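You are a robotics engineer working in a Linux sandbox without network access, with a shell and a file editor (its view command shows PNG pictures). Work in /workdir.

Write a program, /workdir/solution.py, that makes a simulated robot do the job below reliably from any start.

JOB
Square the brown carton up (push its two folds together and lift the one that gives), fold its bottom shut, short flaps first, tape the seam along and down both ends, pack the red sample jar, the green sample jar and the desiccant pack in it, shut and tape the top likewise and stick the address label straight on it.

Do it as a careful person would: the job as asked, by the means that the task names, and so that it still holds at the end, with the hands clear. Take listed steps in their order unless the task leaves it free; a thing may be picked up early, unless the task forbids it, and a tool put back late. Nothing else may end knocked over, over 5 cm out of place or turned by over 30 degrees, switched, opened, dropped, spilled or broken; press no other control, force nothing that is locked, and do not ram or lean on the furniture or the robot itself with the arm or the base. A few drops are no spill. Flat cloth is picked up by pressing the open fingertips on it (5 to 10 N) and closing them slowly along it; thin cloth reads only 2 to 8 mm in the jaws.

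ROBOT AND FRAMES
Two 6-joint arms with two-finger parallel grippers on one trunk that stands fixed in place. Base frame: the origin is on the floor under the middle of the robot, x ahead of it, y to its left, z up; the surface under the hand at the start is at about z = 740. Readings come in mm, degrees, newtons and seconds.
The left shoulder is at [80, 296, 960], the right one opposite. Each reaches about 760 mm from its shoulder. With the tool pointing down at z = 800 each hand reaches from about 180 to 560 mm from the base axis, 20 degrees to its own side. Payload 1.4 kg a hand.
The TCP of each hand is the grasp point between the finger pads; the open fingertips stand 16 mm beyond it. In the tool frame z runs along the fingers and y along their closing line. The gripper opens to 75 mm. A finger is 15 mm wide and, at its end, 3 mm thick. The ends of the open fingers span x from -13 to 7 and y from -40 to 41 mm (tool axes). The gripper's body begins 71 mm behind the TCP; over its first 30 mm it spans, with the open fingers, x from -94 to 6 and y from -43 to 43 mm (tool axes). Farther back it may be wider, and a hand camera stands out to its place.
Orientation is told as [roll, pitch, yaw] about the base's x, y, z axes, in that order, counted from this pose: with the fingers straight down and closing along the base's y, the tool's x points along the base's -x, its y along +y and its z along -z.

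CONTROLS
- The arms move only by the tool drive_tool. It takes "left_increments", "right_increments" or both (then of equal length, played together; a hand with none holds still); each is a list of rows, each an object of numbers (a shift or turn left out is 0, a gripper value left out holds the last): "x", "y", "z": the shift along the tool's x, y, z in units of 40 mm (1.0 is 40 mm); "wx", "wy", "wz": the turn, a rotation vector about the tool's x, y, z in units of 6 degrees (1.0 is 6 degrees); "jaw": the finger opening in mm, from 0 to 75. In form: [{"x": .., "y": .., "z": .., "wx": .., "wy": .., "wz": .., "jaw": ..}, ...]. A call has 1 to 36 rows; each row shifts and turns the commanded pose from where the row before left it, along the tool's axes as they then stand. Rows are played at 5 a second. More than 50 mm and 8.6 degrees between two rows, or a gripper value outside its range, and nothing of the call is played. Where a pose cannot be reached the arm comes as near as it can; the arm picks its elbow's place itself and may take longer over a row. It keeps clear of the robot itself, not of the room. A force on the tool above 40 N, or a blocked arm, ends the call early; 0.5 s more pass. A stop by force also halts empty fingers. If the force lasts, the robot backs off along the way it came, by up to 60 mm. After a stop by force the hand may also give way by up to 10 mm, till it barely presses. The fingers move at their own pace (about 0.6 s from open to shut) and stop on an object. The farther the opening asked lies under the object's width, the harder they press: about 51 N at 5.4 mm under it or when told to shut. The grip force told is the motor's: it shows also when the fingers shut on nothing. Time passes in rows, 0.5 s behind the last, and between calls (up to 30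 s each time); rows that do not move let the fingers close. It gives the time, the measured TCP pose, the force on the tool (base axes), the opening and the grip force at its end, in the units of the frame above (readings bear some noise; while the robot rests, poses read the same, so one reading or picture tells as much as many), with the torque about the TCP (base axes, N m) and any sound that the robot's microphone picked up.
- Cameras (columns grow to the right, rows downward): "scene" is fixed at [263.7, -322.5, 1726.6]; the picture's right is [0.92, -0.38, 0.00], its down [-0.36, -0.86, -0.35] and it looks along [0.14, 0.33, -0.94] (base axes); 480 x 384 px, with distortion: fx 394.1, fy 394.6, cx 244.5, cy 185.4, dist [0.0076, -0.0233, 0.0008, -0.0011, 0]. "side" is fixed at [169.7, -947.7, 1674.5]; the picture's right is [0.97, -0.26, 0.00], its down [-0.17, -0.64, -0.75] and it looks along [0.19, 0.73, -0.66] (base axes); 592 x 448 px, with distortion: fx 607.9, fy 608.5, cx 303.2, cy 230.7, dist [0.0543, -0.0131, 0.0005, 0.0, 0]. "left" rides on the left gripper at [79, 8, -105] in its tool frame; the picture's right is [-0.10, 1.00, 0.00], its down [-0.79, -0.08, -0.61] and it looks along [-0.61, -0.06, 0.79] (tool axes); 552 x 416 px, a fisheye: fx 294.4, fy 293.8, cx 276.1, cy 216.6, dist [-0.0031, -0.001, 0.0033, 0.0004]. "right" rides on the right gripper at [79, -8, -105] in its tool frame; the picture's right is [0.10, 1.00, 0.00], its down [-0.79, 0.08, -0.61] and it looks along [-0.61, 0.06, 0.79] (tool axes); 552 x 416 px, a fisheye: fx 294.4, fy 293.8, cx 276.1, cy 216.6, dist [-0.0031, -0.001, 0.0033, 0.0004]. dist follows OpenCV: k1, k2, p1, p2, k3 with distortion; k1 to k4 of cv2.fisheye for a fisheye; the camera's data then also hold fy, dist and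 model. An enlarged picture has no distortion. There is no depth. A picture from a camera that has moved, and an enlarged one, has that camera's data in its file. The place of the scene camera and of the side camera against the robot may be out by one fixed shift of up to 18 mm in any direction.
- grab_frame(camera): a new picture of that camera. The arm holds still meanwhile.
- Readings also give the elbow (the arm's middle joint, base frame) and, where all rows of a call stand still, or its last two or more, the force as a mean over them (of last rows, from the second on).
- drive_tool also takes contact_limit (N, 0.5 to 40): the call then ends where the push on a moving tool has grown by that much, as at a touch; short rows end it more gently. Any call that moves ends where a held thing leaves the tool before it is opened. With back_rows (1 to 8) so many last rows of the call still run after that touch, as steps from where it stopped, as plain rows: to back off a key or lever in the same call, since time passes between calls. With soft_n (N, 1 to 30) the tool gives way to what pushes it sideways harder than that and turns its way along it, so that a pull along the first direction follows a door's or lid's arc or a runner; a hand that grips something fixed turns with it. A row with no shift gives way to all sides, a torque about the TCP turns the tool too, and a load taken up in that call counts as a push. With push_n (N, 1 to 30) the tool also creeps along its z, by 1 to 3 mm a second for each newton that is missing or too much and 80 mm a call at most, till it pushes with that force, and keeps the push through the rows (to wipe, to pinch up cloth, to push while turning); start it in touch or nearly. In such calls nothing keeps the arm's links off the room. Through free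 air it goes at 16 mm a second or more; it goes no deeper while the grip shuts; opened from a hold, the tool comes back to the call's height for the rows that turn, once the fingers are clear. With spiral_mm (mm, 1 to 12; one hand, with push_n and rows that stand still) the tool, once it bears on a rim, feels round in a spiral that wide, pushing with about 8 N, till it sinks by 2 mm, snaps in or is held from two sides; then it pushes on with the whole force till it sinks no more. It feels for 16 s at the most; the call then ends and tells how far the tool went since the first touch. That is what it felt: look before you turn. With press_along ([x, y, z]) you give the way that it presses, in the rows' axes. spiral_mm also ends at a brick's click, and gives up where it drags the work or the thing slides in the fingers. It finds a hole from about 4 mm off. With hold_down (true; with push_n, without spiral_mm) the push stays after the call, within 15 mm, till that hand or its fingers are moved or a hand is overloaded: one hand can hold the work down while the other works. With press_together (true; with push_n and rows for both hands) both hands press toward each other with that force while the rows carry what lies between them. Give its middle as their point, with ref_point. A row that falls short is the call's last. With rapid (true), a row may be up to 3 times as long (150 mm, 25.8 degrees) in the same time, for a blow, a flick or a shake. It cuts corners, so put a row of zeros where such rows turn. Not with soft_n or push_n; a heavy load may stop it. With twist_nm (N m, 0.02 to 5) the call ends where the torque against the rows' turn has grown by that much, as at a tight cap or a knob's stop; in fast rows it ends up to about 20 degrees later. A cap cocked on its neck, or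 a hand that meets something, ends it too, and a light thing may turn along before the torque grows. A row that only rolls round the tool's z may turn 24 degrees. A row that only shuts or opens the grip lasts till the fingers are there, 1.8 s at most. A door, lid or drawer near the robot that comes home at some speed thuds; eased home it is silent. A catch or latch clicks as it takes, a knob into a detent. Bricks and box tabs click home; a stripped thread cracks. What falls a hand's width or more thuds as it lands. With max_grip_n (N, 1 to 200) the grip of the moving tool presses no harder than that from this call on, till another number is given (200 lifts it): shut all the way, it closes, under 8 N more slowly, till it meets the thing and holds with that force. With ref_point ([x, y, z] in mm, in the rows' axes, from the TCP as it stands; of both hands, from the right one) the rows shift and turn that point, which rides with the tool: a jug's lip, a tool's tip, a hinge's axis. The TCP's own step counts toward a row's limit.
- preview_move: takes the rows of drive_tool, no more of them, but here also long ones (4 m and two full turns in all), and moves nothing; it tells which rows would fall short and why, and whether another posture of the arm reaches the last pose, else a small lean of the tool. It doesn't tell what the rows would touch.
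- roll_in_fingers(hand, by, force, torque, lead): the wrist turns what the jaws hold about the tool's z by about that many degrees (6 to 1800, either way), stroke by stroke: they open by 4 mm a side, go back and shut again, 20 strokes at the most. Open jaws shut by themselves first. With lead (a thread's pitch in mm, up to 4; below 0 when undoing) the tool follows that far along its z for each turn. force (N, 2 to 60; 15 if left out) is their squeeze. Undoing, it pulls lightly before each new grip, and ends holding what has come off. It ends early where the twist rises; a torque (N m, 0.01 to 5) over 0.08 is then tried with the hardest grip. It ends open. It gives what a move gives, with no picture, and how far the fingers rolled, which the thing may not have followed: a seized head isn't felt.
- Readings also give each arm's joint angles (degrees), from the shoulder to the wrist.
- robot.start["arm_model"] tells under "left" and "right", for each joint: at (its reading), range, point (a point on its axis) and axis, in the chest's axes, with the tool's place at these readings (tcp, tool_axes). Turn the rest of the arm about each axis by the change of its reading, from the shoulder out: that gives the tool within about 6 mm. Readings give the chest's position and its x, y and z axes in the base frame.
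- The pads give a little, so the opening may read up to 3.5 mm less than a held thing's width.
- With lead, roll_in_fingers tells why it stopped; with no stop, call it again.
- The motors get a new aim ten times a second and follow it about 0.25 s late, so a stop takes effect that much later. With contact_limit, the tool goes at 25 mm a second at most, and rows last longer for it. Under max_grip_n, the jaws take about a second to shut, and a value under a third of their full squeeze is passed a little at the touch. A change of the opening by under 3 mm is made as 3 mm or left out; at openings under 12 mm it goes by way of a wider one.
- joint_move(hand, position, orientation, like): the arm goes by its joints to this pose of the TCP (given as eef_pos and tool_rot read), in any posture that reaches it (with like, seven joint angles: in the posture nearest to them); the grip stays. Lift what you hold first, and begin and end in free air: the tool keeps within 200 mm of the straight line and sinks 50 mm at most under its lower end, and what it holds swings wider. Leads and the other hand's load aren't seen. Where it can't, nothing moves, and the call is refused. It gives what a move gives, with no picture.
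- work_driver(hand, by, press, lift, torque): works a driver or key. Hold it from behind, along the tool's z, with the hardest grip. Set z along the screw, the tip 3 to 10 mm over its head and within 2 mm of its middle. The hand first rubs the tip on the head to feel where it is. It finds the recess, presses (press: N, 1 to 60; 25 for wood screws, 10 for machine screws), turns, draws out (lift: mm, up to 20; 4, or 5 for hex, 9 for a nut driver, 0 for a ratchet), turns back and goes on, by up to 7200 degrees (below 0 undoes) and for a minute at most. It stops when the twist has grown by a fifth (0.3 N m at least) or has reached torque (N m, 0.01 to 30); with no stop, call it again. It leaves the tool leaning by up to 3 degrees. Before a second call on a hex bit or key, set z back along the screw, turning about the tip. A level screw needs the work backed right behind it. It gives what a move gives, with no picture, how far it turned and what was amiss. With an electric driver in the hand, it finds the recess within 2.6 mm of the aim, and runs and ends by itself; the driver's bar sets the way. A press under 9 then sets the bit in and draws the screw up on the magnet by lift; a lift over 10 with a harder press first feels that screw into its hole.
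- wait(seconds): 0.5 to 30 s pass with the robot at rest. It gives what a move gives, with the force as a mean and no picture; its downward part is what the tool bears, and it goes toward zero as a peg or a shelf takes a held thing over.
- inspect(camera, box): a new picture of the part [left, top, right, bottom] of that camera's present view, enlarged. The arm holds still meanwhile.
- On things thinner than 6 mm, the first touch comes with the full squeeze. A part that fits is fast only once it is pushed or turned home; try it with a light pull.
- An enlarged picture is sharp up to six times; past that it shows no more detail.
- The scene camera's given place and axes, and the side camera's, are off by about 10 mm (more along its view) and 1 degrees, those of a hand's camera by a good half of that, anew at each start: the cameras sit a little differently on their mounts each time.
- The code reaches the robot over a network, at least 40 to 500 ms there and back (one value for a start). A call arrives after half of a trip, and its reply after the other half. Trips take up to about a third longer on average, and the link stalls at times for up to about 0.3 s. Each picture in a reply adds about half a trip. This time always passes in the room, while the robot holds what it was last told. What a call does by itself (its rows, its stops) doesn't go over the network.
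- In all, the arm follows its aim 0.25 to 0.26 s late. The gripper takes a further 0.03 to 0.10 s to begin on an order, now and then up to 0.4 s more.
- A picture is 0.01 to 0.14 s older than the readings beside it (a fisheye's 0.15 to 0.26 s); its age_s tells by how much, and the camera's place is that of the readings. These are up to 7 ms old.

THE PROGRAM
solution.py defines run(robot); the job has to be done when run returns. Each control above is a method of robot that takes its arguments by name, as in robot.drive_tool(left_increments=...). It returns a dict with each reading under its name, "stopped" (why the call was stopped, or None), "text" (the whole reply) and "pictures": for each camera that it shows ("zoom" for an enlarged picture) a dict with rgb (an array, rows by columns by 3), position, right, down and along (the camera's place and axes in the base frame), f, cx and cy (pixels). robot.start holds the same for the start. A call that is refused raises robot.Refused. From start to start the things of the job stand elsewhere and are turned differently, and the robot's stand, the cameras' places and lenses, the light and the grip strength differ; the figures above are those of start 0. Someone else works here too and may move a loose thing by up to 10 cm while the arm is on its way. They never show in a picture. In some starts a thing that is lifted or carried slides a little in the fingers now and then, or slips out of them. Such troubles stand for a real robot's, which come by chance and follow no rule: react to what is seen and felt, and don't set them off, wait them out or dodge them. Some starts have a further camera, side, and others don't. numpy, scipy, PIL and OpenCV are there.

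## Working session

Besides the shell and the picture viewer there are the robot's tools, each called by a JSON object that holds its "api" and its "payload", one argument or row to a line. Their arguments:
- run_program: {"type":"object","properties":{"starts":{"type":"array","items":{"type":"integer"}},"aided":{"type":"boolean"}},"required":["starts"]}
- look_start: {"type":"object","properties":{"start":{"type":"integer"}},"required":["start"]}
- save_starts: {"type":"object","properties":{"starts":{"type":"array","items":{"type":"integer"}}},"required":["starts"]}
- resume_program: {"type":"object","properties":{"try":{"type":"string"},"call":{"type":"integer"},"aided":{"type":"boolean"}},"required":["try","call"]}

Start 0 reads:
time_s: 0.0
left_eef_pos: [307.9, 246.1, 1025.5]
left_tool_rot: [-0.3, -0.1, 0.0]
left_ft_force: [0.0, -0.1, 0.0]
left_torque: [-0.04, -0.02, -0.01]
left_grip_width: 75.0
left_gripper_force: 0.0
left_joint angles: [10.3, 6.0, 0.0, 87.8, 86.0, 89.7, 10.3]
left_elbow: [106.9, 291.1, 1223.1]
right_eef_pos: [268.8, -44.1, 956.7]
right_tool_rot: [0.7, 0.0, 0.0]
right_ft_force: [-0.7, 0.1, -0.6]
right_torque: [-0.02, -0.02, 0.01]
right_grip_width: 75.0
right_gripper_force: 0.2
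right_joint angles: [45.2, 19.0, 0.0, 87.7, 72.9, 89.5, 45.1]
right_elbow: [133.9, -225.1, 1209.8]
chest position: [0.0, -0.0, 960.1]
chest axes: [[1.0, -0.0004, 0.0], [0.0004, 1.0, 0.0], [0.0, 0.0, 1.0]]
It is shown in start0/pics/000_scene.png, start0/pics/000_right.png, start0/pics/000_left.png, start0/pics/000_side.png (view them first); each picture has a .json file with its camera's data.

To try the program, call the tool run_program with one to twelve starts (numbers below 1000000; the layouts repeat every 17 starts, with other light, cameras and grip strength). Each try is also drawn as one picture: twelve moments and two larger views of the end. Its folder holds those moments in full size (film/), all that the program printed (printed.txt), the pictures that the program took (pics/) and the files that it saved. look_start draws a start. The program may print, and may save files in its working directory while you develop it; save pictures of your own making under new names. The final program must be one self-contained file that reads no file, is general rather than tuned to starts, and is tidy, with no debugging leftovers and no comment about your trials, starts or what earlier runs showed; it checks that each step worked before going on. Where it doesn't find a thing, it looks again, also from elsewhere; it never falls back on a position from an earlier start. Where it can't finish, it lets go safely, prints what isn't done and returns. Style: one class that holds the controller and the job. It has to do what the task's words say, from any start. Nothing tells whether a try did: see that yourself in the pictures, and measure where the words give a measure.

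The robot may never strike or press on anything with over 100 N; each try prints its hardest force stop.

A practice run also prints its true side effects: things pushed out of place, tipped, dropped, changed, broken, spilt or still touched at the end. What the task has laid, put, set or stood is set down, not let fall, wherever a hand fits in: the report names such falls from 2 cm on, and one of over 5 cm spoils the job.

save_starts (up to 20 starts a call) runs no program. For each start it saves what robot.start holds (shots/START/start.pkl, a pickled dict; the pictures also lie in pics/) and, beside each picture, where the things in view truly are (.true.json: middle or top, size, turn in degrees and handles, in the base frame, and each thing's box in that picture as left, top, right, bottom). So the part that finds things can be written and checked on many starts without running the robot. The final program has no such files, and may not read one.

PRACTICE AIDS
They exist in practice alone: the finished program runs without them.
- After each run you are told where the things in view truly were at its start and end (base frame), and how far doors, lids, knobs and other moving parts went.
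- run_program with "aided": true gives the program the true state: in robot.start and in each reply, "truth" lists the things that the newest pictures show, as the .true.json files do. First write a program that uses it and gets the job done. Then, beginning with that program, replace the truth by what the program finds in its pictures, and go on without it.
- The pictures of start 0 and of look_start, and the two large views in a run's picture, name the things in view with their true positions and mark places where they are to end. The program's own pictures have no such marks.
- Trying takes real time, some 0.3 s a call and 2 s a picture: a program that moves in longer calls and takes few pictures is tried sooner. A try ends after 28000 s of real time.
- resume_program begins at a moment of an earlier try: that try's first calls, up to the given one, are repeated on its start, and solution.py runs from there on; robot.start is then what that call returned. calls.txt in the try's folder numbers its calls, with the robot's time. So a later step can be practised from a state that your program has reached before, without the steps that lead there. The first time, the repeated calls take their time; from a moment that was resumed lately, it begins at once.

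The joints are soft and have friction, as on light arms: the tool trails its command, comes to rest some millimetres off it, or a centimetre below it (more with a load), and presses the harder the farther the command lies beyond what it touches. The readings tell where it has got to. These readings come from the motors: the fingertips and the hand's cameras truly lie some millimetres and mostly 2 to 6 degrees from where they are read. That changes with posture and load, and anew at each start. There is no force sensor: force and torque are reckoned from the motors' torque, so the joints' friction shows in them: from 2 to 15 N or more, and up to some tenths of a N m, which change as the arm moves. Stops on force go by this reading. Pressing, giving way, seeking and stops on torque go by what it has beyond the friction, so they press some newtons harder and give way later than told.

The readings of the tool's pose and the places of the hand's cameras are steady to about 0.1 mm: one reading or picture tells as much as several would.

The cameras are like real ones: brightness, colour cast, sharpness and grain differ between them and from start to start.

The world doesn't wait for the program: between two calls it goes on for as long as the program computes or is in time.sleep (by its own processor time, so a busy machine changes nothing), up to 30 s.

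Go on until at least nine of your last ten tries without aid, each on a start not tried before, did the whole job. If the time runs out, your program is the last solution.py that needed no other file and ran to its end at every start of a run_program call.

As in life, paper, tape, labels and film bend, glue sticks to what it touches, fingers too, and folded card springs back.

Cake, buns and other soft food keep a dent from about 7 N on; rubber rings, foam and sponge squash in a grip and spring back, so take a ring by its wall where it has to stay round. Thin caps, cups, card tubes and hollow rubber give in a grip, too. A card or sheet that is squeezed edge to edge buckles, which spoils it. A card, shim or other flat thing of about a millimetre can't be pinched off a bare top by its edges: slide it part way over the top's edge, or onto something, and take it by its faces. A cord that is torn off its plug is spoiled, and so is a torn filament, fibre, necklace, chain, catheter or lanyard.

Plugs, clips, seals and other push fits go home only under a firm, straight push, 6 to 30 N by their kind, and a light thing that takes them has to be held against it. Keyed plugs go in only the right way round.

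```bash
cd /workdir; ls -laR . | head -60; nproc; free -g; python3 -V
```

```text
.:
total 16
drwxr-xr-x  4 agent agent 4096 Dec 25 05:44 .
drwxr-xr-x 22 root  root  4096 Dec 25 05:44 ..
drwxr-xr-x  2 agent agent 4096 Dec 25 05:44 pics
drwxr-xr-x  3 agent agent 4096 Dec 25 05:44 start0

./pics:
total 8
drwxr-xr-x 2 agent agent 4096 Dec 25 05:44 .
drwxr-xr-x 4 agent agent 4096 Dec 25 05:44 ..

./start0:
total 12
drwxr-xr-x 3 agent agent 4096 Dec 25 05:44 .
drwxr-xr-x 4 agent agent 4096 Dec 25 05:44 ..
drwxr-xr-x 2 agent agent 4096 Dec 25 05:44 pics

./start0/pics:
total 1280
drwxr-xr-x 2 agent agent   4096 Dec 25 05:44 .
drwxr-xr-x 3 agent agent   4096 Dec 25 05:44 ..
-rw-r--r-- 1 agent agent    274 Jan  1  1970 000_left.json
-rw-r--r-- 1 agent agent 315531 Jan  1  1970 000_left.png
-rw-r--r-- 1 agent agent    272 Jan  1  1970 000_right.json
-rw-r--r-- 1 agent agent 357719 Jan  1  1970 000_right.png
-rw-r--r-- 1 agent agent    275 Jan  1  1970 000_scene.json
-rw-r--r-- 1 agent agent 251879 Jan  1  1970 000_scene.png
-rw-r--r-- 1 agent agent    271 Jan  1  1970 000_side.json
-rw-r--r-- 1 agent agent 352181 Jan  1  1970 000_side.png
2
               total        used        free      shared  buff/cache   available
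Mem:               3           0           3           0           0           3
Swap:              0           0           0
Python 3.13.15
```

View /workdir/start0/pics/000_scene.png

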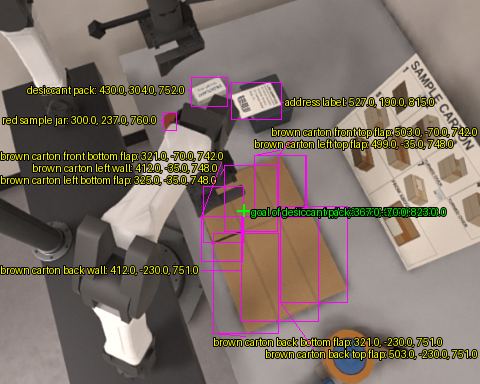

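View /workdir/start0/pics/000_side.png

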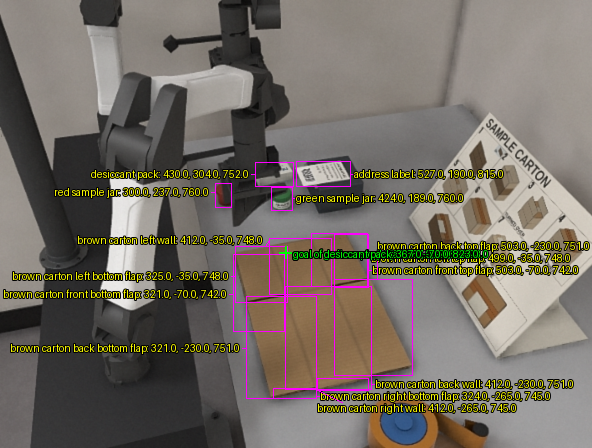

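View /workdir/start0/pics/000_left.png

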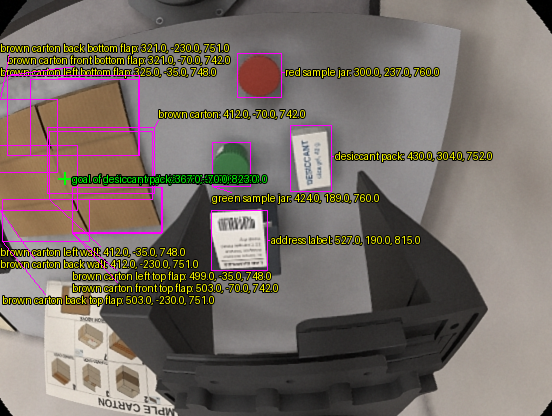

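View /workdir/start0/pics/000_right.png

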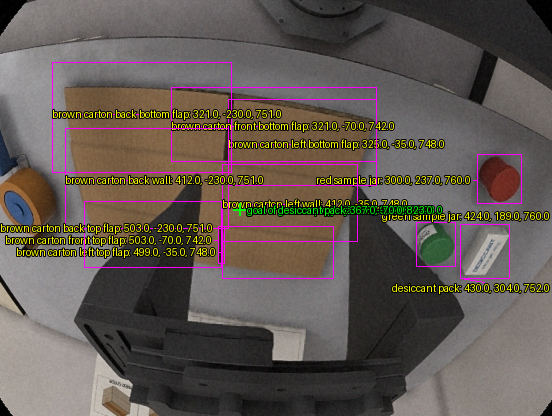

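{"api": "save_starts", "payload": {
  "starts": [0,1,2,3,4,5,6,7,8,9,10,11,12,13,14,15,16]
}}

```text
shots/0: start.pkl, pics/000_scene.true.json, pics/000_right.true.json, pics/000_left.true.json, pics/000_side.true.json
shots/1: start.pkl, pics/000_scene.true.json, pics/000_right.true.json, pics/000_left.true.json, pics/000_side.true.json
shots/2: start.pkl, pics/000_scene.true.json, pics/000_right.true.json, pics/000_left.true.json, pics/000_side.true.json
shots/3: start.pkl, pics/000_scene.true.json, pics/000_right.true.json, pics/000_left.true.json, pics/000_side.true.json
shots/4: start.pkl, pics/000_scene.true.json, pics/000_right.true.json, pics/000_left.true.json, pics/000_side.true.json
shots/5: start.pkl, pics/000_scene.true.json, pics/000_right.true.json, pics/000_left.true.json, pics/000_side.true.json
shots/6: start.pkl, pics/000_scene.true.json, pics/000_right.true.json, pics/000_left.true.json, pics/000_side.true.json
shots/7: start.pkl, pics/000_scene.true.json, pics/000_right.true.json, pics/000_left.true.json, pics/000_side.true.json
shots/8: start.pkl, pics/000_scene.true.json, pics/000_right.true.json, pics/000_left.true.json, pics/000_side.true.json
shots/9: start.pkl, pics/000_scene.true.json, pics/000_right.true.json, pics/000_left.true.json, pics/000_side.true.json
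shots/10: start.pkl, pics/000_scene.true.json, pics/000_right.true.json, pics/000_left.true.json, pics/000_side.true.json
shots/11: start.pkl, pics/000_scene.true.json, pics/000_right.true.json, pics/000_left.true.json, pics/000_side.true.json
shots/12: start.pkl, pics/000_scene.true.json, pics/000_right.true.json, pics/000_left.true.json, pics/000_side.true.json
shots/13: start.pkl, pics/000_scene.true.json, pics/000_right.true.json, pics/000_left.true.json, pics/000_side.true.json
shots/14: start.pkl, pics/000_scene.true.json, pics/000_right.true.json, pics/000_left.true.json, pics/000_side.true.json
shots/15: start.pkl, pics/000_scene.true.json, pics/000_right.true.json, pics/000_left.true.json, pics/000_side.true.json
shots/16: start.pkl, pics/000_scene.true.json, pics/000_right.true.json, pics/000_left.true.json, pics/000_side.true.json
```

```bash
cd /workdir; cat start0/pics/*.json; ls -R shots | head -40; pip list 2>/dev/null
```

```text
{"position": [229.5, 254.8, 1130.9], "right": [0.0982, 0.9952, -0.0054], "down": [0.7868, -0.0742, 0.6128], "along": [0.6094, -0.0645, -0.7902], "f": 294.4, "cx": 276.1, "cy": 216.6, "fy": 293.8, "dist": [-0.0031, -0.001, 0.0033, 0.0004], "model": "fisheye", "age_s": 0.165}{"position": [190.3, -53.4, 1061.1], "right": [-0.0974, 0.9951, 0.0121], "down": [0.7874, 0.0697, 0.6125], "along": [0.6086, 0.0692, -0.7904], "f": 294.4, "cx": 276.1, "cy": 216.6, "fy": 293.8, "dist": [-0.0031, -0.001, 0.0033, 0.0004], "model": "fisheye", "age_s": 0.225}{"position": [263.7, -322.5, 1726.6], "right": [0.924, -0.3823, 0.0], "down": [-0.3576, -0.8643, -0.3537], "along": [0.1352, 0.3269, -0.9353], "f": 394.1, "cx": 244.5, "cy": 185.4, "fy": 394.6, "dist": [0.0076, -0.0233, 0.0008, -0.0011, 0], "model": "radial", "age_s": 0.042}{"position": [169.7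, -947.7, 1674.5], "right": [0.9666, -0.2561, 0.0], "down": [-0.1684, -0.6353, -0.7537], "along": [0.193, 0.7285, -0.6573], "f": 607.9, "cx": 303.2, "cy": 230.7, "fy": 608.5, "dist": [0.0543, -0.0131, 0.0005, 0.0, 0], "model": "radial", "age_s": 0.043}shots:
0
1
10
11
12
13
14
15
16
2
3
4
5
6
7
8
9

shots/0:
pics
start.pkl

shots/0/pics:
000_left.json
000_left.png
000_left.true.json
000_right.json
000_right.png
000_right.true.json
000_scene.json
000_scene.png
000_scene.true.json
000_side.json
000_side.png
000_side.true.json

shots/1:
pics
start.pkl
```

```bash
cd /workdir; cat shots/0/pics/000_side.true.json; echo; python3 -c "
import pickle,pprint,numpy as np
s=pickle.load(open('shots/0/start.pkl','rb'))
for k,v in s.items():
    if k=='pictures':
        for c,p in v.items(): print(c,{a:(b if a!='rgb' else b.shape) for a,b in p.items()})
    else: print(k); pprint.pprint(v,width=200)
"; python3 -c "import numpy,scipy,cv2,PIL;print(numpy.__version__,scipy.__version__,cv2.__version__,PIL.__version__)"; python3 -c "import matplotlib"; python3 -c "import mujoco"
```

```text
{"time_s": 0.0, "things": [{"name": "brown carton", "centre": [412.0, -70.0, 742.0], "size": [230.0, 101.0, 4.0], "yaw": -90.0, "tilt": 0, "foot_top_z": [740.0, 743.0]}, {"name": "red sample jar", "centre": [300.0, 237.0, 760.0], "size": [50.0, 50.0, 40.0], "yaw": 121.0, "tilt": 0, "foot_top_z": [740.0, 780.0], "box": [215, 183, 231, 207]}, {"name": "brown carton inside", "top": [367.0, -70.0, 823.0], "size": [218.0, 148.0], "yaw": -90.0}, {"name": "green sample jar", "centre": [424.0, 189.0, 760.0], "size": [50.0, 50.0, 40.0], "yaw": -6.0, "tilt": 0, "foot_top_z": [740.0, 780.0], "box": [271, 187, 292, 210]}, {"name": "desiccant pack", "centre": [430.0, 304.0, 752.0], "size": [90.0, 48.0, 24.0], "yaw":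 -174.0, "tilt": 0, "foot_top_z": [740.0, 764.0], "box": [255, 162, 293, 186]}, {"name": "address label", "centre": [527.0, 190.0, 815.0], "size": [76.0, 114.0, 0.0], "yaw": -90.0, "tilt": 0, "foot_top_z": [814.0, 816.0], "box": [296, 161, 350, 186]}, {"name": "brown carton left bottom flap", "centre": [325.0, -35.0, 748.0], "handles": [[292.0, -61.0, 749.0]], "moves": "turns", "axis": [0.0, -1.0, 0.03], "pivot": [365.0, -35.0, 748.0], "now": 0.0, "shut_open": [90.0, 0.0], "box": [235, 246, 287, 302]}, {"name": "brown carton front bottom flap", "centre": [321.0, -70.0, 742.0], "handles": [[288.0, -33.0, 742.0]], "moves": "turns", "axis": [0.0, 1.0, 0.0], "pivot": [361.0, -70.0, 742.0], "now": 0.0, "shut_open": [90.0, 0.0], "box": [233, 254, 284, 331]}, {"name": "brown carton left wall", "centre": [412.0, -35.0, 748.0], "moves": "turns", "axis": [-1.0, 0.0, 0.0], "pivot": [412.0, -115.0, 749.0], "now": 2.0, "shut_open": [90.0, 0.0], "box": [269, 238, 331, 294]}, {"name": "brown carton back bottom flap", "centre": [321.0, -230.0, 751.0], "handles": [[288.0, -267.0, 751.0]], "moves": "turns", "axis": [0.0, -1.0, 0.0], "pivot": [361.0, -230.0, 751.0], "now": 0.0, "shut_open": [90.0, 0.0], "box": [246, 296, 316, 398]}, {"name": "brown carton right bottom flap", "centre": [324.0, -265.0, 745.0], "handles": [[292.0, -239.0, 744.0]], "moves": "turns", "axis": [0.0, 1.0, -0.03], "pivot": [365.0, -265.0, 745.0], "now": -0.0, "shut_open": [90.0, 0.0], "box": [273, 388, 316, 398]}, {"name": "brown carton back wall", "centre": [412.0, -230.0, 751.0], "moves": "turns", "axis": [-1.0, 0.0, 0.0], "pivot": [412.0, -345.0, 749.0], "now": 178.0, "shut_open": [90.0, 0.0], "box": [285, 286, 371, 389]}, {"name": "brown carton left top flap", "centre": [499.0, -35.0, 748.0], "handles": [[532.0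, -35.0, 748.0]], "moves": "turns", "axis": [0.0, 1.0, -0.03], "pivot": [459.0, -35.0, 748.0], "now": 0.0, "shut_open": [90.0, 0.0], "box": [311, 233, 367, 286]}, {"name": "brown carton front top flap", "centre": [503.0, -70.0, 742.0], "handles": [[536.0, -70.0, 742.0]], "moves": "turns", "axis": [0.0, -1.0, 0.0], "pivot": [463.0, -70.0, 742.0], "now": 0.0, "shut_open": [90.0, 0.0], "box": [334, 234, 368, 287]}, {"name": "brown carton right wall", "centre": [412.0, -265.0, 745.0], "moves": "turns", "axis": [-1.0, 0.0, 0.0], "pivot": [412.0, -185.0, 743.0], "now": 2.0, "shut_open": [90.0, 0.0], "box": [317, 378, 368, 390]}, {"name": "brown carton back top flap", "centre": [503.0, -230.0, 751.0], "handles": [[536.0, -230.0, 751.0]], "moves": "turns", "axis": [0.0, 1.0, 0.0], "pivot": [463.0, -230.0, 751.0], "now": 0.0, "shut_open": [90.0, 0.0], "box": [334, 279, 412, 375]}]}
stopped
None
text
('time_s: 0.0\n'
 'left_eef_pos: [307.9, 246.1, 1025.5]\n'
 'left_tool_rot: [-0.3, -0.1, 0.0]\n'
 'left_ft_force: [0.0, -0.1, 0.0]\n'
 'left_torque: [-0.04, -0.02, -0.01]\n'
 'left_grip_width: 75.0\n'
 'left_gripper_force: 0.0\n'
 'left_joint angles: [10.3, 6.0, 0.0, 87.8, 86.0, 89.7, 10.3]\n'
 'left_elbow: [106.9, 291.1, 1223.1]\n'
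 'right_eef_pos: [268.8, -44.1, 956.7]\n'
 'right_tool_rot: [0.7, 0.0, 0.0]\n'
 'right_ft_force: [-0.7, 0.1, -0.6]\n'
 'right_torque: [-0.02, -0.02, 0.01]\n'
 'right_grip_width: 75.0\n'
 'right_gripper_force: 0.2\n'
 'right_joint angles: [45.2, 19.0, 0.0, 87.7, 72.9, 89.5, 45.1]\n'
 'right_elbow: [133.9, -225.1, 1209.8]\n'
 'chest position: [0.0, -0.0, 960.1]\n'
 'chest axes: [[1.0, -0.0004, 0.0], [0.0004, 1.0, 0.0], [0.0, 0.0, 1.0]]')
time_s
0.0
left_eef_pos
[307.9, 246.1, 1025.5]
left_tool_rot
[-0.3, -0.1, 0.0]
left_ft_force
[0.0, -0.1, 0.0]
left_torque
[-0.04, -0.02, -0.01]
left_grip_width
75.0
left_gripper_force
0.0
left_joint angles
[10.3, 6.0, 0.0, 87.8, 86.0, 89.7, 10.3]
left_elbow
[106.9, 291.1, 1223.1]
right_eef_pos
[268.8, -44.1, 956.7]
right_tool_rot
[0.7, 0.0, 0.0]
right_ft_force
[-0.7, 0.1, -0.6]
right_torque
[-0.02, -0.02, 0.01]
right_grip_width
75.0
right_gripper_force
0.2
right_joint angles
[45.2, 19.0, 0.0, 87.7, 72.9, 89.5, 45.1]
right_elbow
[133.9, -225.1, 1209.8]
chest position
[0.0, -0.0, 960.1]
chest axes
[[1.0, -0.0004, 0.0], [0.0004, 1.0, 0.0], [0.0, 0.0, 1.0]]
scene {'position': array([ 263.7, -322.5, 1726.6]), 'right': array([ 0.924 , -0.3823,  0.    ]), 'down': array([-0.3576, -0.8643, -0.3537]), 'along': array([ 0.1352,  0.3269, -0.9353]), 'f': 394.1, 'cx': 244.5, 'cy': 185.4, 'fy': 394.6, 'dist': array([ 0.0076, -0.0233,  0.0008, -0.0011,  0.    ]), 'model': 'radial', 'age_s': 0.042, 'rgb': (384, 480, 3)}
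right {'position': array([ 190.3,  -53.4, 1061.1]), 'right': array([-0.0974,  0.9951,  0.0121]), 'down': array([0.7874, 0.0697, 0.6125]), 'along': array([ 0.6086,  0.0692, -0.7904]), 'f': 294.4, 'cx': 276.1, 'cy': 216.6, 'fy': 293.8, 'dist': array([-0.0031, -0.001 ,  0.0033,  0.0004]), 'model': 'fisheye', 'age_s': 0.225, 'rgb': (416, 552, 3)}
left {'position': array([ 229.5,  254.8, 1130.9]), 'right': array([ 0.0982,  0.9952, -0.0054]), 'down': array([ 0.7868, -0.0742,  0.6128]), 'along': array([ 0.6094, -0.0645, -0.7902]), 'f': 294.4, 'cx': 276.1, 'cy': 216.6, 'fy': 293.8, 'dist': array([-0.0031, -0.001 ,  0.0033,  0.0004]), 'model': 'fisheye', 'age_s': 0.165, 'rgb': (416, 552, 3)}
side {'position': array([ 169.7, -947.7, 1674.5]), 'right': array([ 0.9666, -0.2561,  0.    ]), 'down': array([-0.1684, -0.6353, -0.7537]), 'along': array([ 0.193 ,  0.7285, -0.6573]), 'f': 607.9, 'cx': 303.2, 'cy': 230.7, 'fy': 608.5, 'dist': array([ 0.0543, -0.0131,  0.0005,  0.    ,  0.    ]), 'model': 'radial', 'age_s': 0.043, 'rgb': (448, 592, 3)}
arm_model
{'left': {'at': [10.27, 6.02, 0.0, 87.85, 86.0, 89.69, 10.28],
          'axis': [[0.0, 0.0, -1.0], [0.1782, 0.984, 0.0], [0.0, 0.0, 0.0], [0.1782, 0.984, 0.0], [0.1782, 0.984, 0.0], [0.984, -0.1782, 0.0024], [-0.0013, 0.0058, 1.0]],
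          'point': [[60.0, 300.0, -40.9], [79.7, 296.4, 0.0], [79.7, 296.4, 0.0], [106.9, 291.5, 262.5], [351.4, 247.2, 305.9], [390.5, 240.1, 232.0], [351.7, 247.0, 196.6]],
          'range': [[-148.0, 173.0], [-88.0, 118.0], [0.0, 0.0], [2.0, 175.0], [-88.0, 88.0], [2.0, 178.0], [-118.0, 118.0]],
          'slides': [False, False, False, False, False, False, False],
          'tcp': [307.8, 246.2, 65.5],
          'tool_axes': [[-1.0, -0.0002, -0.0013], [-0.0002, 1.0, -0.0058], [0.0013, -0.0058, -1.0]]},
 'right': {'at': [45.18, 18.97, 0.0, 87.69, 72.87, 89.55, 45.13],
           'axis': [[0.0, 0.0, 1.0], [-0.7093, 0.7049, 0.0], [0.0, 0.0, 0.0], [-0.7093, 0.7049, 0.0], [-0.7093, 0.7049, 0.0], [-0.7048, -0.7093, -0.0083], [0.0002, 0.0115, -0.9999]],
           'point': [[60.0, -300.0, -40.9], [74.1, -285.8, 0.0], [74.1, -285.8, 0.0], [134.6, -224.9, 249.7], [312.1, -46.2, 236.9], [340.4, -17.8, 163.3], [312.6, -45.4, 127.6]],
           'range': [[-148.0, 173.0], [-88.0, 118.0], [0.0, 0.0], [2.0, 175.0], [-88.0, 88.0], [2.0, 178.0], [-118.0, 118.0]],
           'slides': [False, False, False, False, False, False, False],
           'tcp': [268.6, -43.9, -3.4],
           'tool_axes': [[-1.0, -0.0009, -0.0002], [-0.0009, 0.9999, 0.0115], [0.0002, 0.0115, -0.9999]]}}
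2.3.5 1.16.1 4.12.0 12.3.0Traceback (most recent call last):
  File "<string>", line 1, in <module>
    import matplotlib
ModuleNotFoundError: No module named 'matplotlib'
```

```bash
cd /workdir; python3 -c "import mujoco; print(mujoco.__version__)"; python3 -c "
import importlib.metadata as m
print(sorted(d.metadata['Name']+' '+d.version for d in m.distributions()))"; which gcc g++ cc
mkdir -p dev; cat > dev/mont.py <<'E'
import sys,cv2,numpy as np
def mont(files,out,cols=3,scale=1.0,labels=None):
    ims=[cv2.imread(f) if isinstance(f,str) else f for f in files]
    h=max(i.shape[0] for i in ims);w=max(i.shape[1] for i in ims)
    rows=(len(ims)+cols-1)//cols
    M=np.zeros((rows*h,cols*w,3),np.uint8)
    for k,i in enumerate(ims):
        r,c=divmod(k,cols);M[r*h:r*h+i.shape[0],c*w:c*w+i.shape[1]]=i
        t=labels[k] if labels else (files[k][-28:] if isinstance(files[k],str) else str(k))
        cv2.putText(M,t,(c*w+3,r*h+14),0,0.5,(0,255,255),1)
    if scale!=1: M=cv2.resize(M,None,fx=scale,fy=scale,interpolation=cv2.INTER_AREA if scale<1 else cv2.INTER_CUBIC)
    cv2.imwrite(out,M)
if __name__=='__main__':
    mont(sys.argv[4:],sys.argv[1],int(sys.argv[2]),float(sys.argv[3]))
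E
python3 dev/mont.py /tmp/a.png 2 1.5 shots/0/pics/000_{scene,side,left,right}.png
python3 dev/mont.py /tmp/b.png 4 1 shots/{1,2,3,4,5,6,7,8,9,10,11,12,13,14,15,16}/pics/000_scene.png
python3 - <<'E'
import json,glob,pickle
for s in range(17):
    T={}
    for f in glob.glob(f'shots/{s}/pics/*.true.json'):
        for t in json.load(open(f))['things']: T[t['name']]=t
    st=pickle.load(open(f'shots/{s}/start.pkl','rb'))
    print(s,st['left_eef_pos'],st['right_eef_pos'],st['chest position'],list(st['pictures']))
    for n,t in T.items():
        if 'flap' in n or 'wall' in n and 'back' not in n: continue
        print('    ',n,t.get('centre',t.get('top')),t.get('size'),t.get('yaw'),t.get('foot_top_z'))
E
```

```text
3.10.0
['PyOpenGL 3.1.10', 'absl-py 2.2.2', 'etils 1.12.0', 'fsspec 2024.12.0', 'glfw 2.10.0', 'importlib_resources 6.4.4', 'mujoco 3.10.0', 'numpy 2.3.5', 'opencv-python-headless 4.12.0.88', 'pillow 12.3.0', 'scipy 1.16.1', 'typing_extensions 4.15.0', 'zipp 3.21.0']
0 [307.9, 246.1, 1025.5] [268.8, -44.1, 956.7] [0.0, -0.0, 960.1] ['scene', 'right', 'left', 'side']
     brown carton [412.0, -70.0, 742.0] [230.0, 101.0, 4.0] -90.0 [740.0, 743.0]
     red sample jar [300.0, 237.0, 760.0] [50.0, 50.0, 40.0] 121.0 [740.0, 780.0]
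     brown carton inside [367.0, -70.0, 823.0] [218.0, 148.0] -90.0 None
     green sample jar [424.0, 189.0, 760.0] [50.0, 50.0, 40.0] -6.0 [740.0, 780.0]
     desiccant pack [430.0, 304.0, 752.0] [90.0, 48.0, 24.0] -174.0 [740.0, 764.0]
     address label [527.0, 190.0, 815.0] [76.0, 114.0, 0.0] -90.0 [814.0, 816.0]
     brown carton back wall [412.0, -230.0, 751.0] None None None
1 [266.7, 455.5, 1006.0] [306.3, -126.0, 955.5] [0.2, -0.0, 960.2] ['scene', 'right', 'left', 'side']
     brown carton [518.0, -119.0, 742.0] [230.0, 101.0, 4.0] -89.0 [740.0, 743.0]
     red sample jar [323.0, -84.0, 760.0] [50.0, 50.0, 40.0] 158.0 [740.0, 780.0]
     brown carton inside [473.0, -120.0, 823.0] [218.0, 148.0] -89.0 None
     green sample jar [394.0, 214.0, 760.0] [50.0, 50.0, 40.0] -178.0 [740.0, 780.0]
     desiccant pack [395.0, 102.0, 752.0] [90.0, 48.0, 24.0] -1.0 [740.0, 764.0]
     address label [571.0, 132.0, 815.0] [76.0, 114.0, 0.0] -79.0 [814.0, 816.0]
     brown carton back wall [519.0, -279.0, 751.0] None None None
2 [283.9, 434.9, 954.5] [372.6, -205.9, 955.6] [-0.1, 0.1, 960.0] ['scene', 'right', 'left', 'side']
     brown carton [500.0, -211.0, 742.0] [230.0, 101.0, 4.0] -73.0 [740.0, 743.0]
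     red sample jar [569.0, 140.0, 760.0] [50.0, 50.0, 40.0] 179.0 [740.0, 780.0]
     brown carton inside [458.0, -224.0, 823.0] [218.0, 148.0] -73.0 None
     green sample jar [451.0, 72.0, 760.0] [50.0, 50.0, 40.0] 68.0 [740.0, 780.0]
     desiccant pack [564.0, 8.0, 752.0] [90.0, 48.0, 24.0] 129.0 [740.0, 764.0]
     address label [703.0, 62.0, 815.0] [76.0, 114.0, 0.0] -123.0 [814.0, 816.0]
     brown carton back wall [547.0, -365.0, 751.0] None None None
3 [258.1, 464.1, 1003.7] [350.2, -181.5, 955.9] [0.2, -0.0, 960.0] ['scene', 'right', 'left', 'side']
     brown carton [468.0, -147.0, 742.0] [230.0, 101.0, 4.0] -131.0 [740.0, 743.0]
     red sample jar [260.0, 90.0, 760.0] [50.0, 50.0, 40.0] 144.0 [740.0, 780.0]
     brown carton inside [435.0, -118.0, 823.0] [218.0, 148.0] -131.0 None
     green sample jar [371.0, 293.0, 760.0] [50.0, 50.0, 40.0] -78.0 [740.0, 780.0]
     desiccant pack [374.0, 79.0, 752.0] [90.0, 48.0, 24.0] 29.0 [740.0, 764.0]
     address label [514.0, 126.0, 815.0] [76.0, 114.0, 0.0] -112.0 [814.0, 816.0]
     brown carton back wall [364.0, -268.0, 751.0] None None None
     blue tape gun [423.0, -504.0, 769.0] [307.0, 125.0, 58.0] 0.0 [740.0, 798.0]
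4 [298.4, 148.9, 1019.1] [307.1, -127.9, 956.2] [-0.1, -0.0, 960.0] ['scene', 'right', 'left', 'side']
     red sample jar [494.0, 137.0, 760.0] [50.0, 50.0, 40.0] -35.0 [740.0, 780.0]
     brown carton inside [477.0, -88.0, 823.0] [218.0, 148.0] -94.0 None
     green sample jar [410.0, 79.0, 760.0] [50.0, 50.0, 40.0] 158.0 [740.0, 780.0]
     desiccant pack [395.0, 160.0, 752.0] [90.0, 48.0, 24.0] 4.0 [740.0, 764.0]
     address label [614.0, 110.0, 815.0] [76.0, 114.0, 0.0] -76.0 [814.0, 816.0]
     brown carton back wall [510.0, -251.0, 751.0] None None None
5 [290.4, 167.2, 1006.1] [323.0, -87.6, 955.8] [-0.2, -0.0, 960.1] ['scene', 'right', 'left', 'side']
     red sample jar [456.0, 249.0, 760.0] [50.0, 50.0, 40.0] 157.0 [740.0, 780.0]
     brown carton inside [417.0, -120.0, 823.0] [218.0, 148.0] -90.0 None
     green sample jar [355.0, 51.0, 760.0] [50.0, 50.0, 40.0] -69.0 [740.0, 780.0]
     desiccant pack [314.0, 248.0, 752.0] [90.0, 48.0, 24.0] 79.0 [740.0, 764.0]
     address label [577.0, 140.0, 815.0] [76.0, 114.0, 0.0] -90.0 [814.0, 816.0]
     brown carton back wall [462.0, -280.0, 751.0] None None None
6 [342.2, 195.5, 955.9] [315.4, -105.7, 956.2] [0.1, 0.1, 960.0] ['scene', 'right', 'left', 'side']
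     brown carton [510.0, -117.0, 742.0] [230.0, 101.0, 4.0] -66.0 [740.0, 743.0]
     red sample jar [423.0, 61.0, 760.0] [50.0, 50.0, 40.0] 62.0 [740.0, 780.0]
     brown carton inside [469.0, -135.0, 823.0] [218.0, 148.0] -66.0 None
     green sample jar [309.0, 303.0, 760.0] [50.0, 50.0, 40.0] -32.0 [740.0, 780.0]
     desiccant pack [393.0, 156.0, 752.0] [90.0, 48.0, 24.0] 158.0 [740.0, 764.0]
     address label [574.0, 134.0, 815.0] [76.0, 114.0, 0.0] -88.0 [814.0, 816.0]
     label feeder [600.0, 135.0, 777.0] [120.0, 118.0, 75.0] -88.0 [740.0, 815.0]
     brown carton back wall [575.0, -263.0, 751.0] None None None
7 [268.3, 55.9, 987.0] [347.7, -183.8, 955.7] [-0.2, -0.0, 959.9] ['scene', 'right', 'left', 'side']
     brown carton [423.0, -175.0, 742.0] [230.0, 101.0, 4.0] -90.0 [740.0, 743.0]
     red sample jar [315.0, -5.0, 760.0] [50.0, 50.0, 40.0] -73.0 [740.0, 780.0]
     brown carton inside [378.0, -175.0, 823.0] [218.0, 148.0] -90.0 None
     green sample jar [386.0, 106.0, 760.0] [50.0, 50.0, 40.0] -114.0 [740.0, 780.0]
     desiccant pack [485.0, 42.0, 752.0] [90.0, 48.0, 24.0] 97.0 [740.0, 764.0]
     address label [577.0, 40.0, 815.0] [76.0, 114.0, 0.0] -90.0 [814.0, 816.0]
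     brown carton back wall [422.0, -335.0, 751.0] None None None
8 [247.3, 480.5, 1003.7] [308.7, -122.9, 955.7] [-0.1, 0.1, 959.8] ['scene', 'right', 'left', 'side']
     brown carton [375.0, -99.0, 742.0] [230.0, 101.0, 4.0] -73.0 [740.0, 743.0]
     red sample jar [476.0, 290.0, 760.0] [50.0, 50.0, 40.0] -89.0 [740.0, 780.0]
     brown carton inside [332.0, -112.0, 823.0] [218.0, 148.0] -73.0 None
     green sample jar [345.0, 167.0, 760.0] [50.0, 50.0, 40.0] 54.0 [740.0, 780.0]
     desiccant pack [444.0, 124.0, 752.0] [90.0, 48.0, 24.0] 101.0 [740.0, 764.0]
     address label [598.0, 135.0, 815.0] [76.0, 114.0, 0.0] -62.0 [814.0, 816.0]
     brown carton back wall [422.0, -252.0, 751.0] None None None
9 [311.9, 123.7, 1002.8] [281.1, -178.8, 1019.6] [-0.1, 0.1, 960.0] ['scene', 'right', 'left', 'side']
     brown carton [503.0, -199.0, 742.0] [230.0, 101.0, 4.0] -95.0 [740.0, 743.0]
     red sample jar [371.0, 117.0, 760.0] [50.0, 50.0, 40.0] 11.0 [740.0, 780.0]
     brown carton inside [458.0, -195.0, 823.0] [218.0, 148.0] -95.0 None
     green sample jar [448.0, 181.0, 760.0] [50.0, 50.0, 40.0] 72.0 [740.0, 780.0]
     desiccant pack [428.0, -8.0, 752.0] [90.0, 48.0, 24.0] 50.0 [740.0, 764.0]
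     address label [582.0, 83.0, 815.0] [76.0, 114.0, 0.0] -74.0 [814.0, 816.0]
     label feeder [607.0, 90.0, 777.0] [120.0, 118.0, 75.0] -74.0 [740.0, 815.0]
     brown carton back wall [489.0, -358.0, 751.0] None None None
10 [328.1, 222.2, 955.9] [324.3, -74.7, 956.4] [0.2, 0.0, 960.0] ['scene', 'right', 'left', 'side']
     brown carton [344.0, -38.0, 742.0] [230.0, 101.0, 4.0] -88.0 [740.0, 743.0]
     red sample jar [287.0, 152.0, 760.0] [50.0, 50.0, 40.0] -107.0 [740.0, 780.0]
     brown carton inside [299.0, -39.0, 823.0] [218.0, 148.0] -88.0 None
     green sample jar [457.0, 312.0, 760.0] [50.0, 50.0, 40.0] -74.0 [740.0, 780.0]
     desiccant pack [322.0, 253.0, 752.0] [90.0, 48.0, 24.0] -69.0 [740.0, 764.0]
     address label [459.0, 185.0, 815.0] [76.0, 114.0, 0.0] -97.0 [814.0, 816.0]
     brown carton back wall [348.0, -198.0, 751.0] None None None
     label feeder [484.0, 182.0, 777.0] [120.0, 118.0, 75.0] -97.0 [740.0, 815.0]
     blue tape gun [470.0, -398.0, 769.0] [307.0, 125.0, 58.0] 2.0 [740.0, 798.0]
11 [302.8, 141.4, 998.2] [315.1, -107.3, 956.3] [0.1, 0.1, 959.9] ['scene', 'right', 'left', 'side']
     red sample jar [366.0, 53.0, 760.0] [50.0, 50.0, 40.0] -166.0 [740.0, 780.0]
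     brown carton inside [467.0, -120.0, 823.0] [218.0, 148.0] -90.0 None
     green sample jar [372.0, 137.0, 760.0] [50.0, 50.0, 40.0] -15.0 [740.0, 780.0]
     desiccant pack [530.0, 259.0, 752.0] [90.0, 48.0, 24.0] 138.0 [740.0, 764.0]
     address label [627.0, 140.0, 815.0] [76.0, 114.0, 0.0] -90.0 [814.0, 816.0]
     brown carton back wall [512.0, -280.0, 751.0] None None None
12 [320.8, 96.4, 956.4] [351.9, -178.0, 956.1] [-0.0, -0.1, 960.2] ['scene', 'right', 'left', 'side']
     brown carton [463.0, -155.0, 742.0] [230.0, 101.0, 4.0] -7.0 [740.0, 743.0]
     red sample jar [401.0, 271.0, 760.0] [50.0, 50.0, 40.0] -14.0 [740.0, 780.0]
     brown carton inside [458.0, -200.0, 823.0] [218.0, 148.0] -7.0 None
     green sample jar [405.0, 54.0, 760.0] [50.0, 50.0, 40.0] 136.0 [740.0, 780.0]
     desiccant pack [381.0, 156.0, 752.0] [90.0, 48.0, 24.0] -98.0 [740.0, 764.0]
     address label [569.0, 68.0, 815.0] [76.0, 114.0, 0.0] -109.0 [814.0, 816.0]
     label feeder [593.0, 59.0, 777.0] [120.0, 118.0, 75.0] -109.0 [740.0, 815.0]
     brown carton back wall [622.0, -174.0, 751.0] None None None
13 [288.4, 421.6, 954.4] [329.6, -217.2, 956.1] [-0.1, -0.1, 959.9] ['scene', 'right', 'left', 'side']
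     brown carton [512.0, -220.0, 742.0] [230.0, 101.0, 4.0] -90.0 [740.0, 743.0]
     red sample jar [628.0, -69.0, 760.0] [50.0, 50.0, 40.0] 99.0 [740.0, 780.0]
     brown carton inside [467.0, -220.0, 823.0] [218.0, 148.0] -90.0 None
     green sample jar [409.0, 80.0, 760.0] [50.0, 50.0, 40.0] -90.0 [740.0, 780.0]
     desiccant pack [499.0, 64.0, 752.0] [90.0, 48.0, 24.0] -16.0 [740.0, 764.0]
     address label [627.0, 40.0, 815.0] [76.0, 114.0, 0.0] -90.0 [814.0, 816.0]
     brown carton back wall [512.0, -380.0, 751.0] None None None
14 [301.0, 255.5, 1009.5] [268.9, -49.3, 955.5] [0.1, -0.1, 959.9] ['scene', 'right', 'left', 'side']
     red sample jar [450.0, 153.0, 760.0] [50.0, 50.0, 40.0] -171.0 [740.0, 780.0]
     brown carton inside [450.0, -33.0, 823.0] [218.0, 148.0] -93.0 None
     green sample jar [495.0, 326.0, 760.0] [50.0, 50.0, 40.0] -4.0 [740.0, 780.0]
     desiccant pack [417.0, 257.0, 752.0] [90.0, 48.0, 24.0] -98.0 [740.0, 764.0]
     address label [673.0, 240.0, 815.0] [76.0, 114.0, 0.0] -97.0 [814.0, 816.0]
     brown carton back wall [487.0, -195.0, 751.0] None None None
15 [337.7, 206.9, 955.9] [257.7, -92.6, 1017.8] [0.0, 0.2, 960.2] ['scene', 'right', 'left', 'side']
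     brown carton [415.0, -103.0, 742.0] [230.0, 101.0, 4.0] -56.0 [740.0, 743.0]
     red sample jar [335.0, 162.0, 760.0] [50.0, 50.0, 40.0] -137.0 [740.0, 780.0]
     brown carton inside [378.0, -128.0, 823.0] [218.0, 148.0] -56.0 None
     green sample jar [440.0, 202.0, 760.0] [50.0, 50.0, 40.0] -28.0 [740.0, 780.0]
     desiccant pack [476.0, 100.0, 752.0] [90.0, 48.0, 24.0] 27.0 [740.0, 764.0]
     address label [538.0, 218.0, 815.0] [76.0, 114.0, 0.0] -91.0 [814.0, 816.0]
     label feeder [564.0, 218.0, 777.0] [120.0, 118.0, 75.0] -91.0 [740.0, 815.0]
     brown carton back wall [503.0, -236.0, 751.0] None None None
16 [271.2, 453.4, 954.2] [312.3, -115.0, 993.7] [0.2, -0.1, 960.1] ['scene', 'right', 'left', 'side']
     brown carton [512.0, -170.0, 742.0] [230.0, 101.0, 4.0] -90.0 [740.0, 743.0]
     red sample jar [367.0, 44.0, 760.0] [50.0, 50.0, 40.0] -23.0 [740.0, 780.0]
     brown carton inside [467.0, -170.0, 823.0] [218.0, 148.0] -90.0 None
     green sample jar [420.0, 181.0, 760.0] [50.0, 50.0, 40.0] -123.0 [740.0, 780.0]
     desiccant pack [524.0, 170.0, 752.0] [90.0, 48.0, 24.0] 40.0 [740.0, 764.0]
     address label [627.0, 90.0, 815.0] [76.0, 114.0, 0.0] -90.0 [814.0, 816.0]
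     brown carton back wall [512.0, -330.0, 751.0] None None Nonewhich: no gcc in (/usr/local/sbin:/usr/local/bin:/usr/sbin:/usr/bin:/sbin:/bin)
which: no g++ in (/usr/local/sbin:/usr/local/bin:/usr/sbin:/usr/bin:/sbin:/bin)
which: no cc in (/usr/local/sbin:/usr/local/bin:/usr/sbin:/usr/bin:/sbin:/bin)
```

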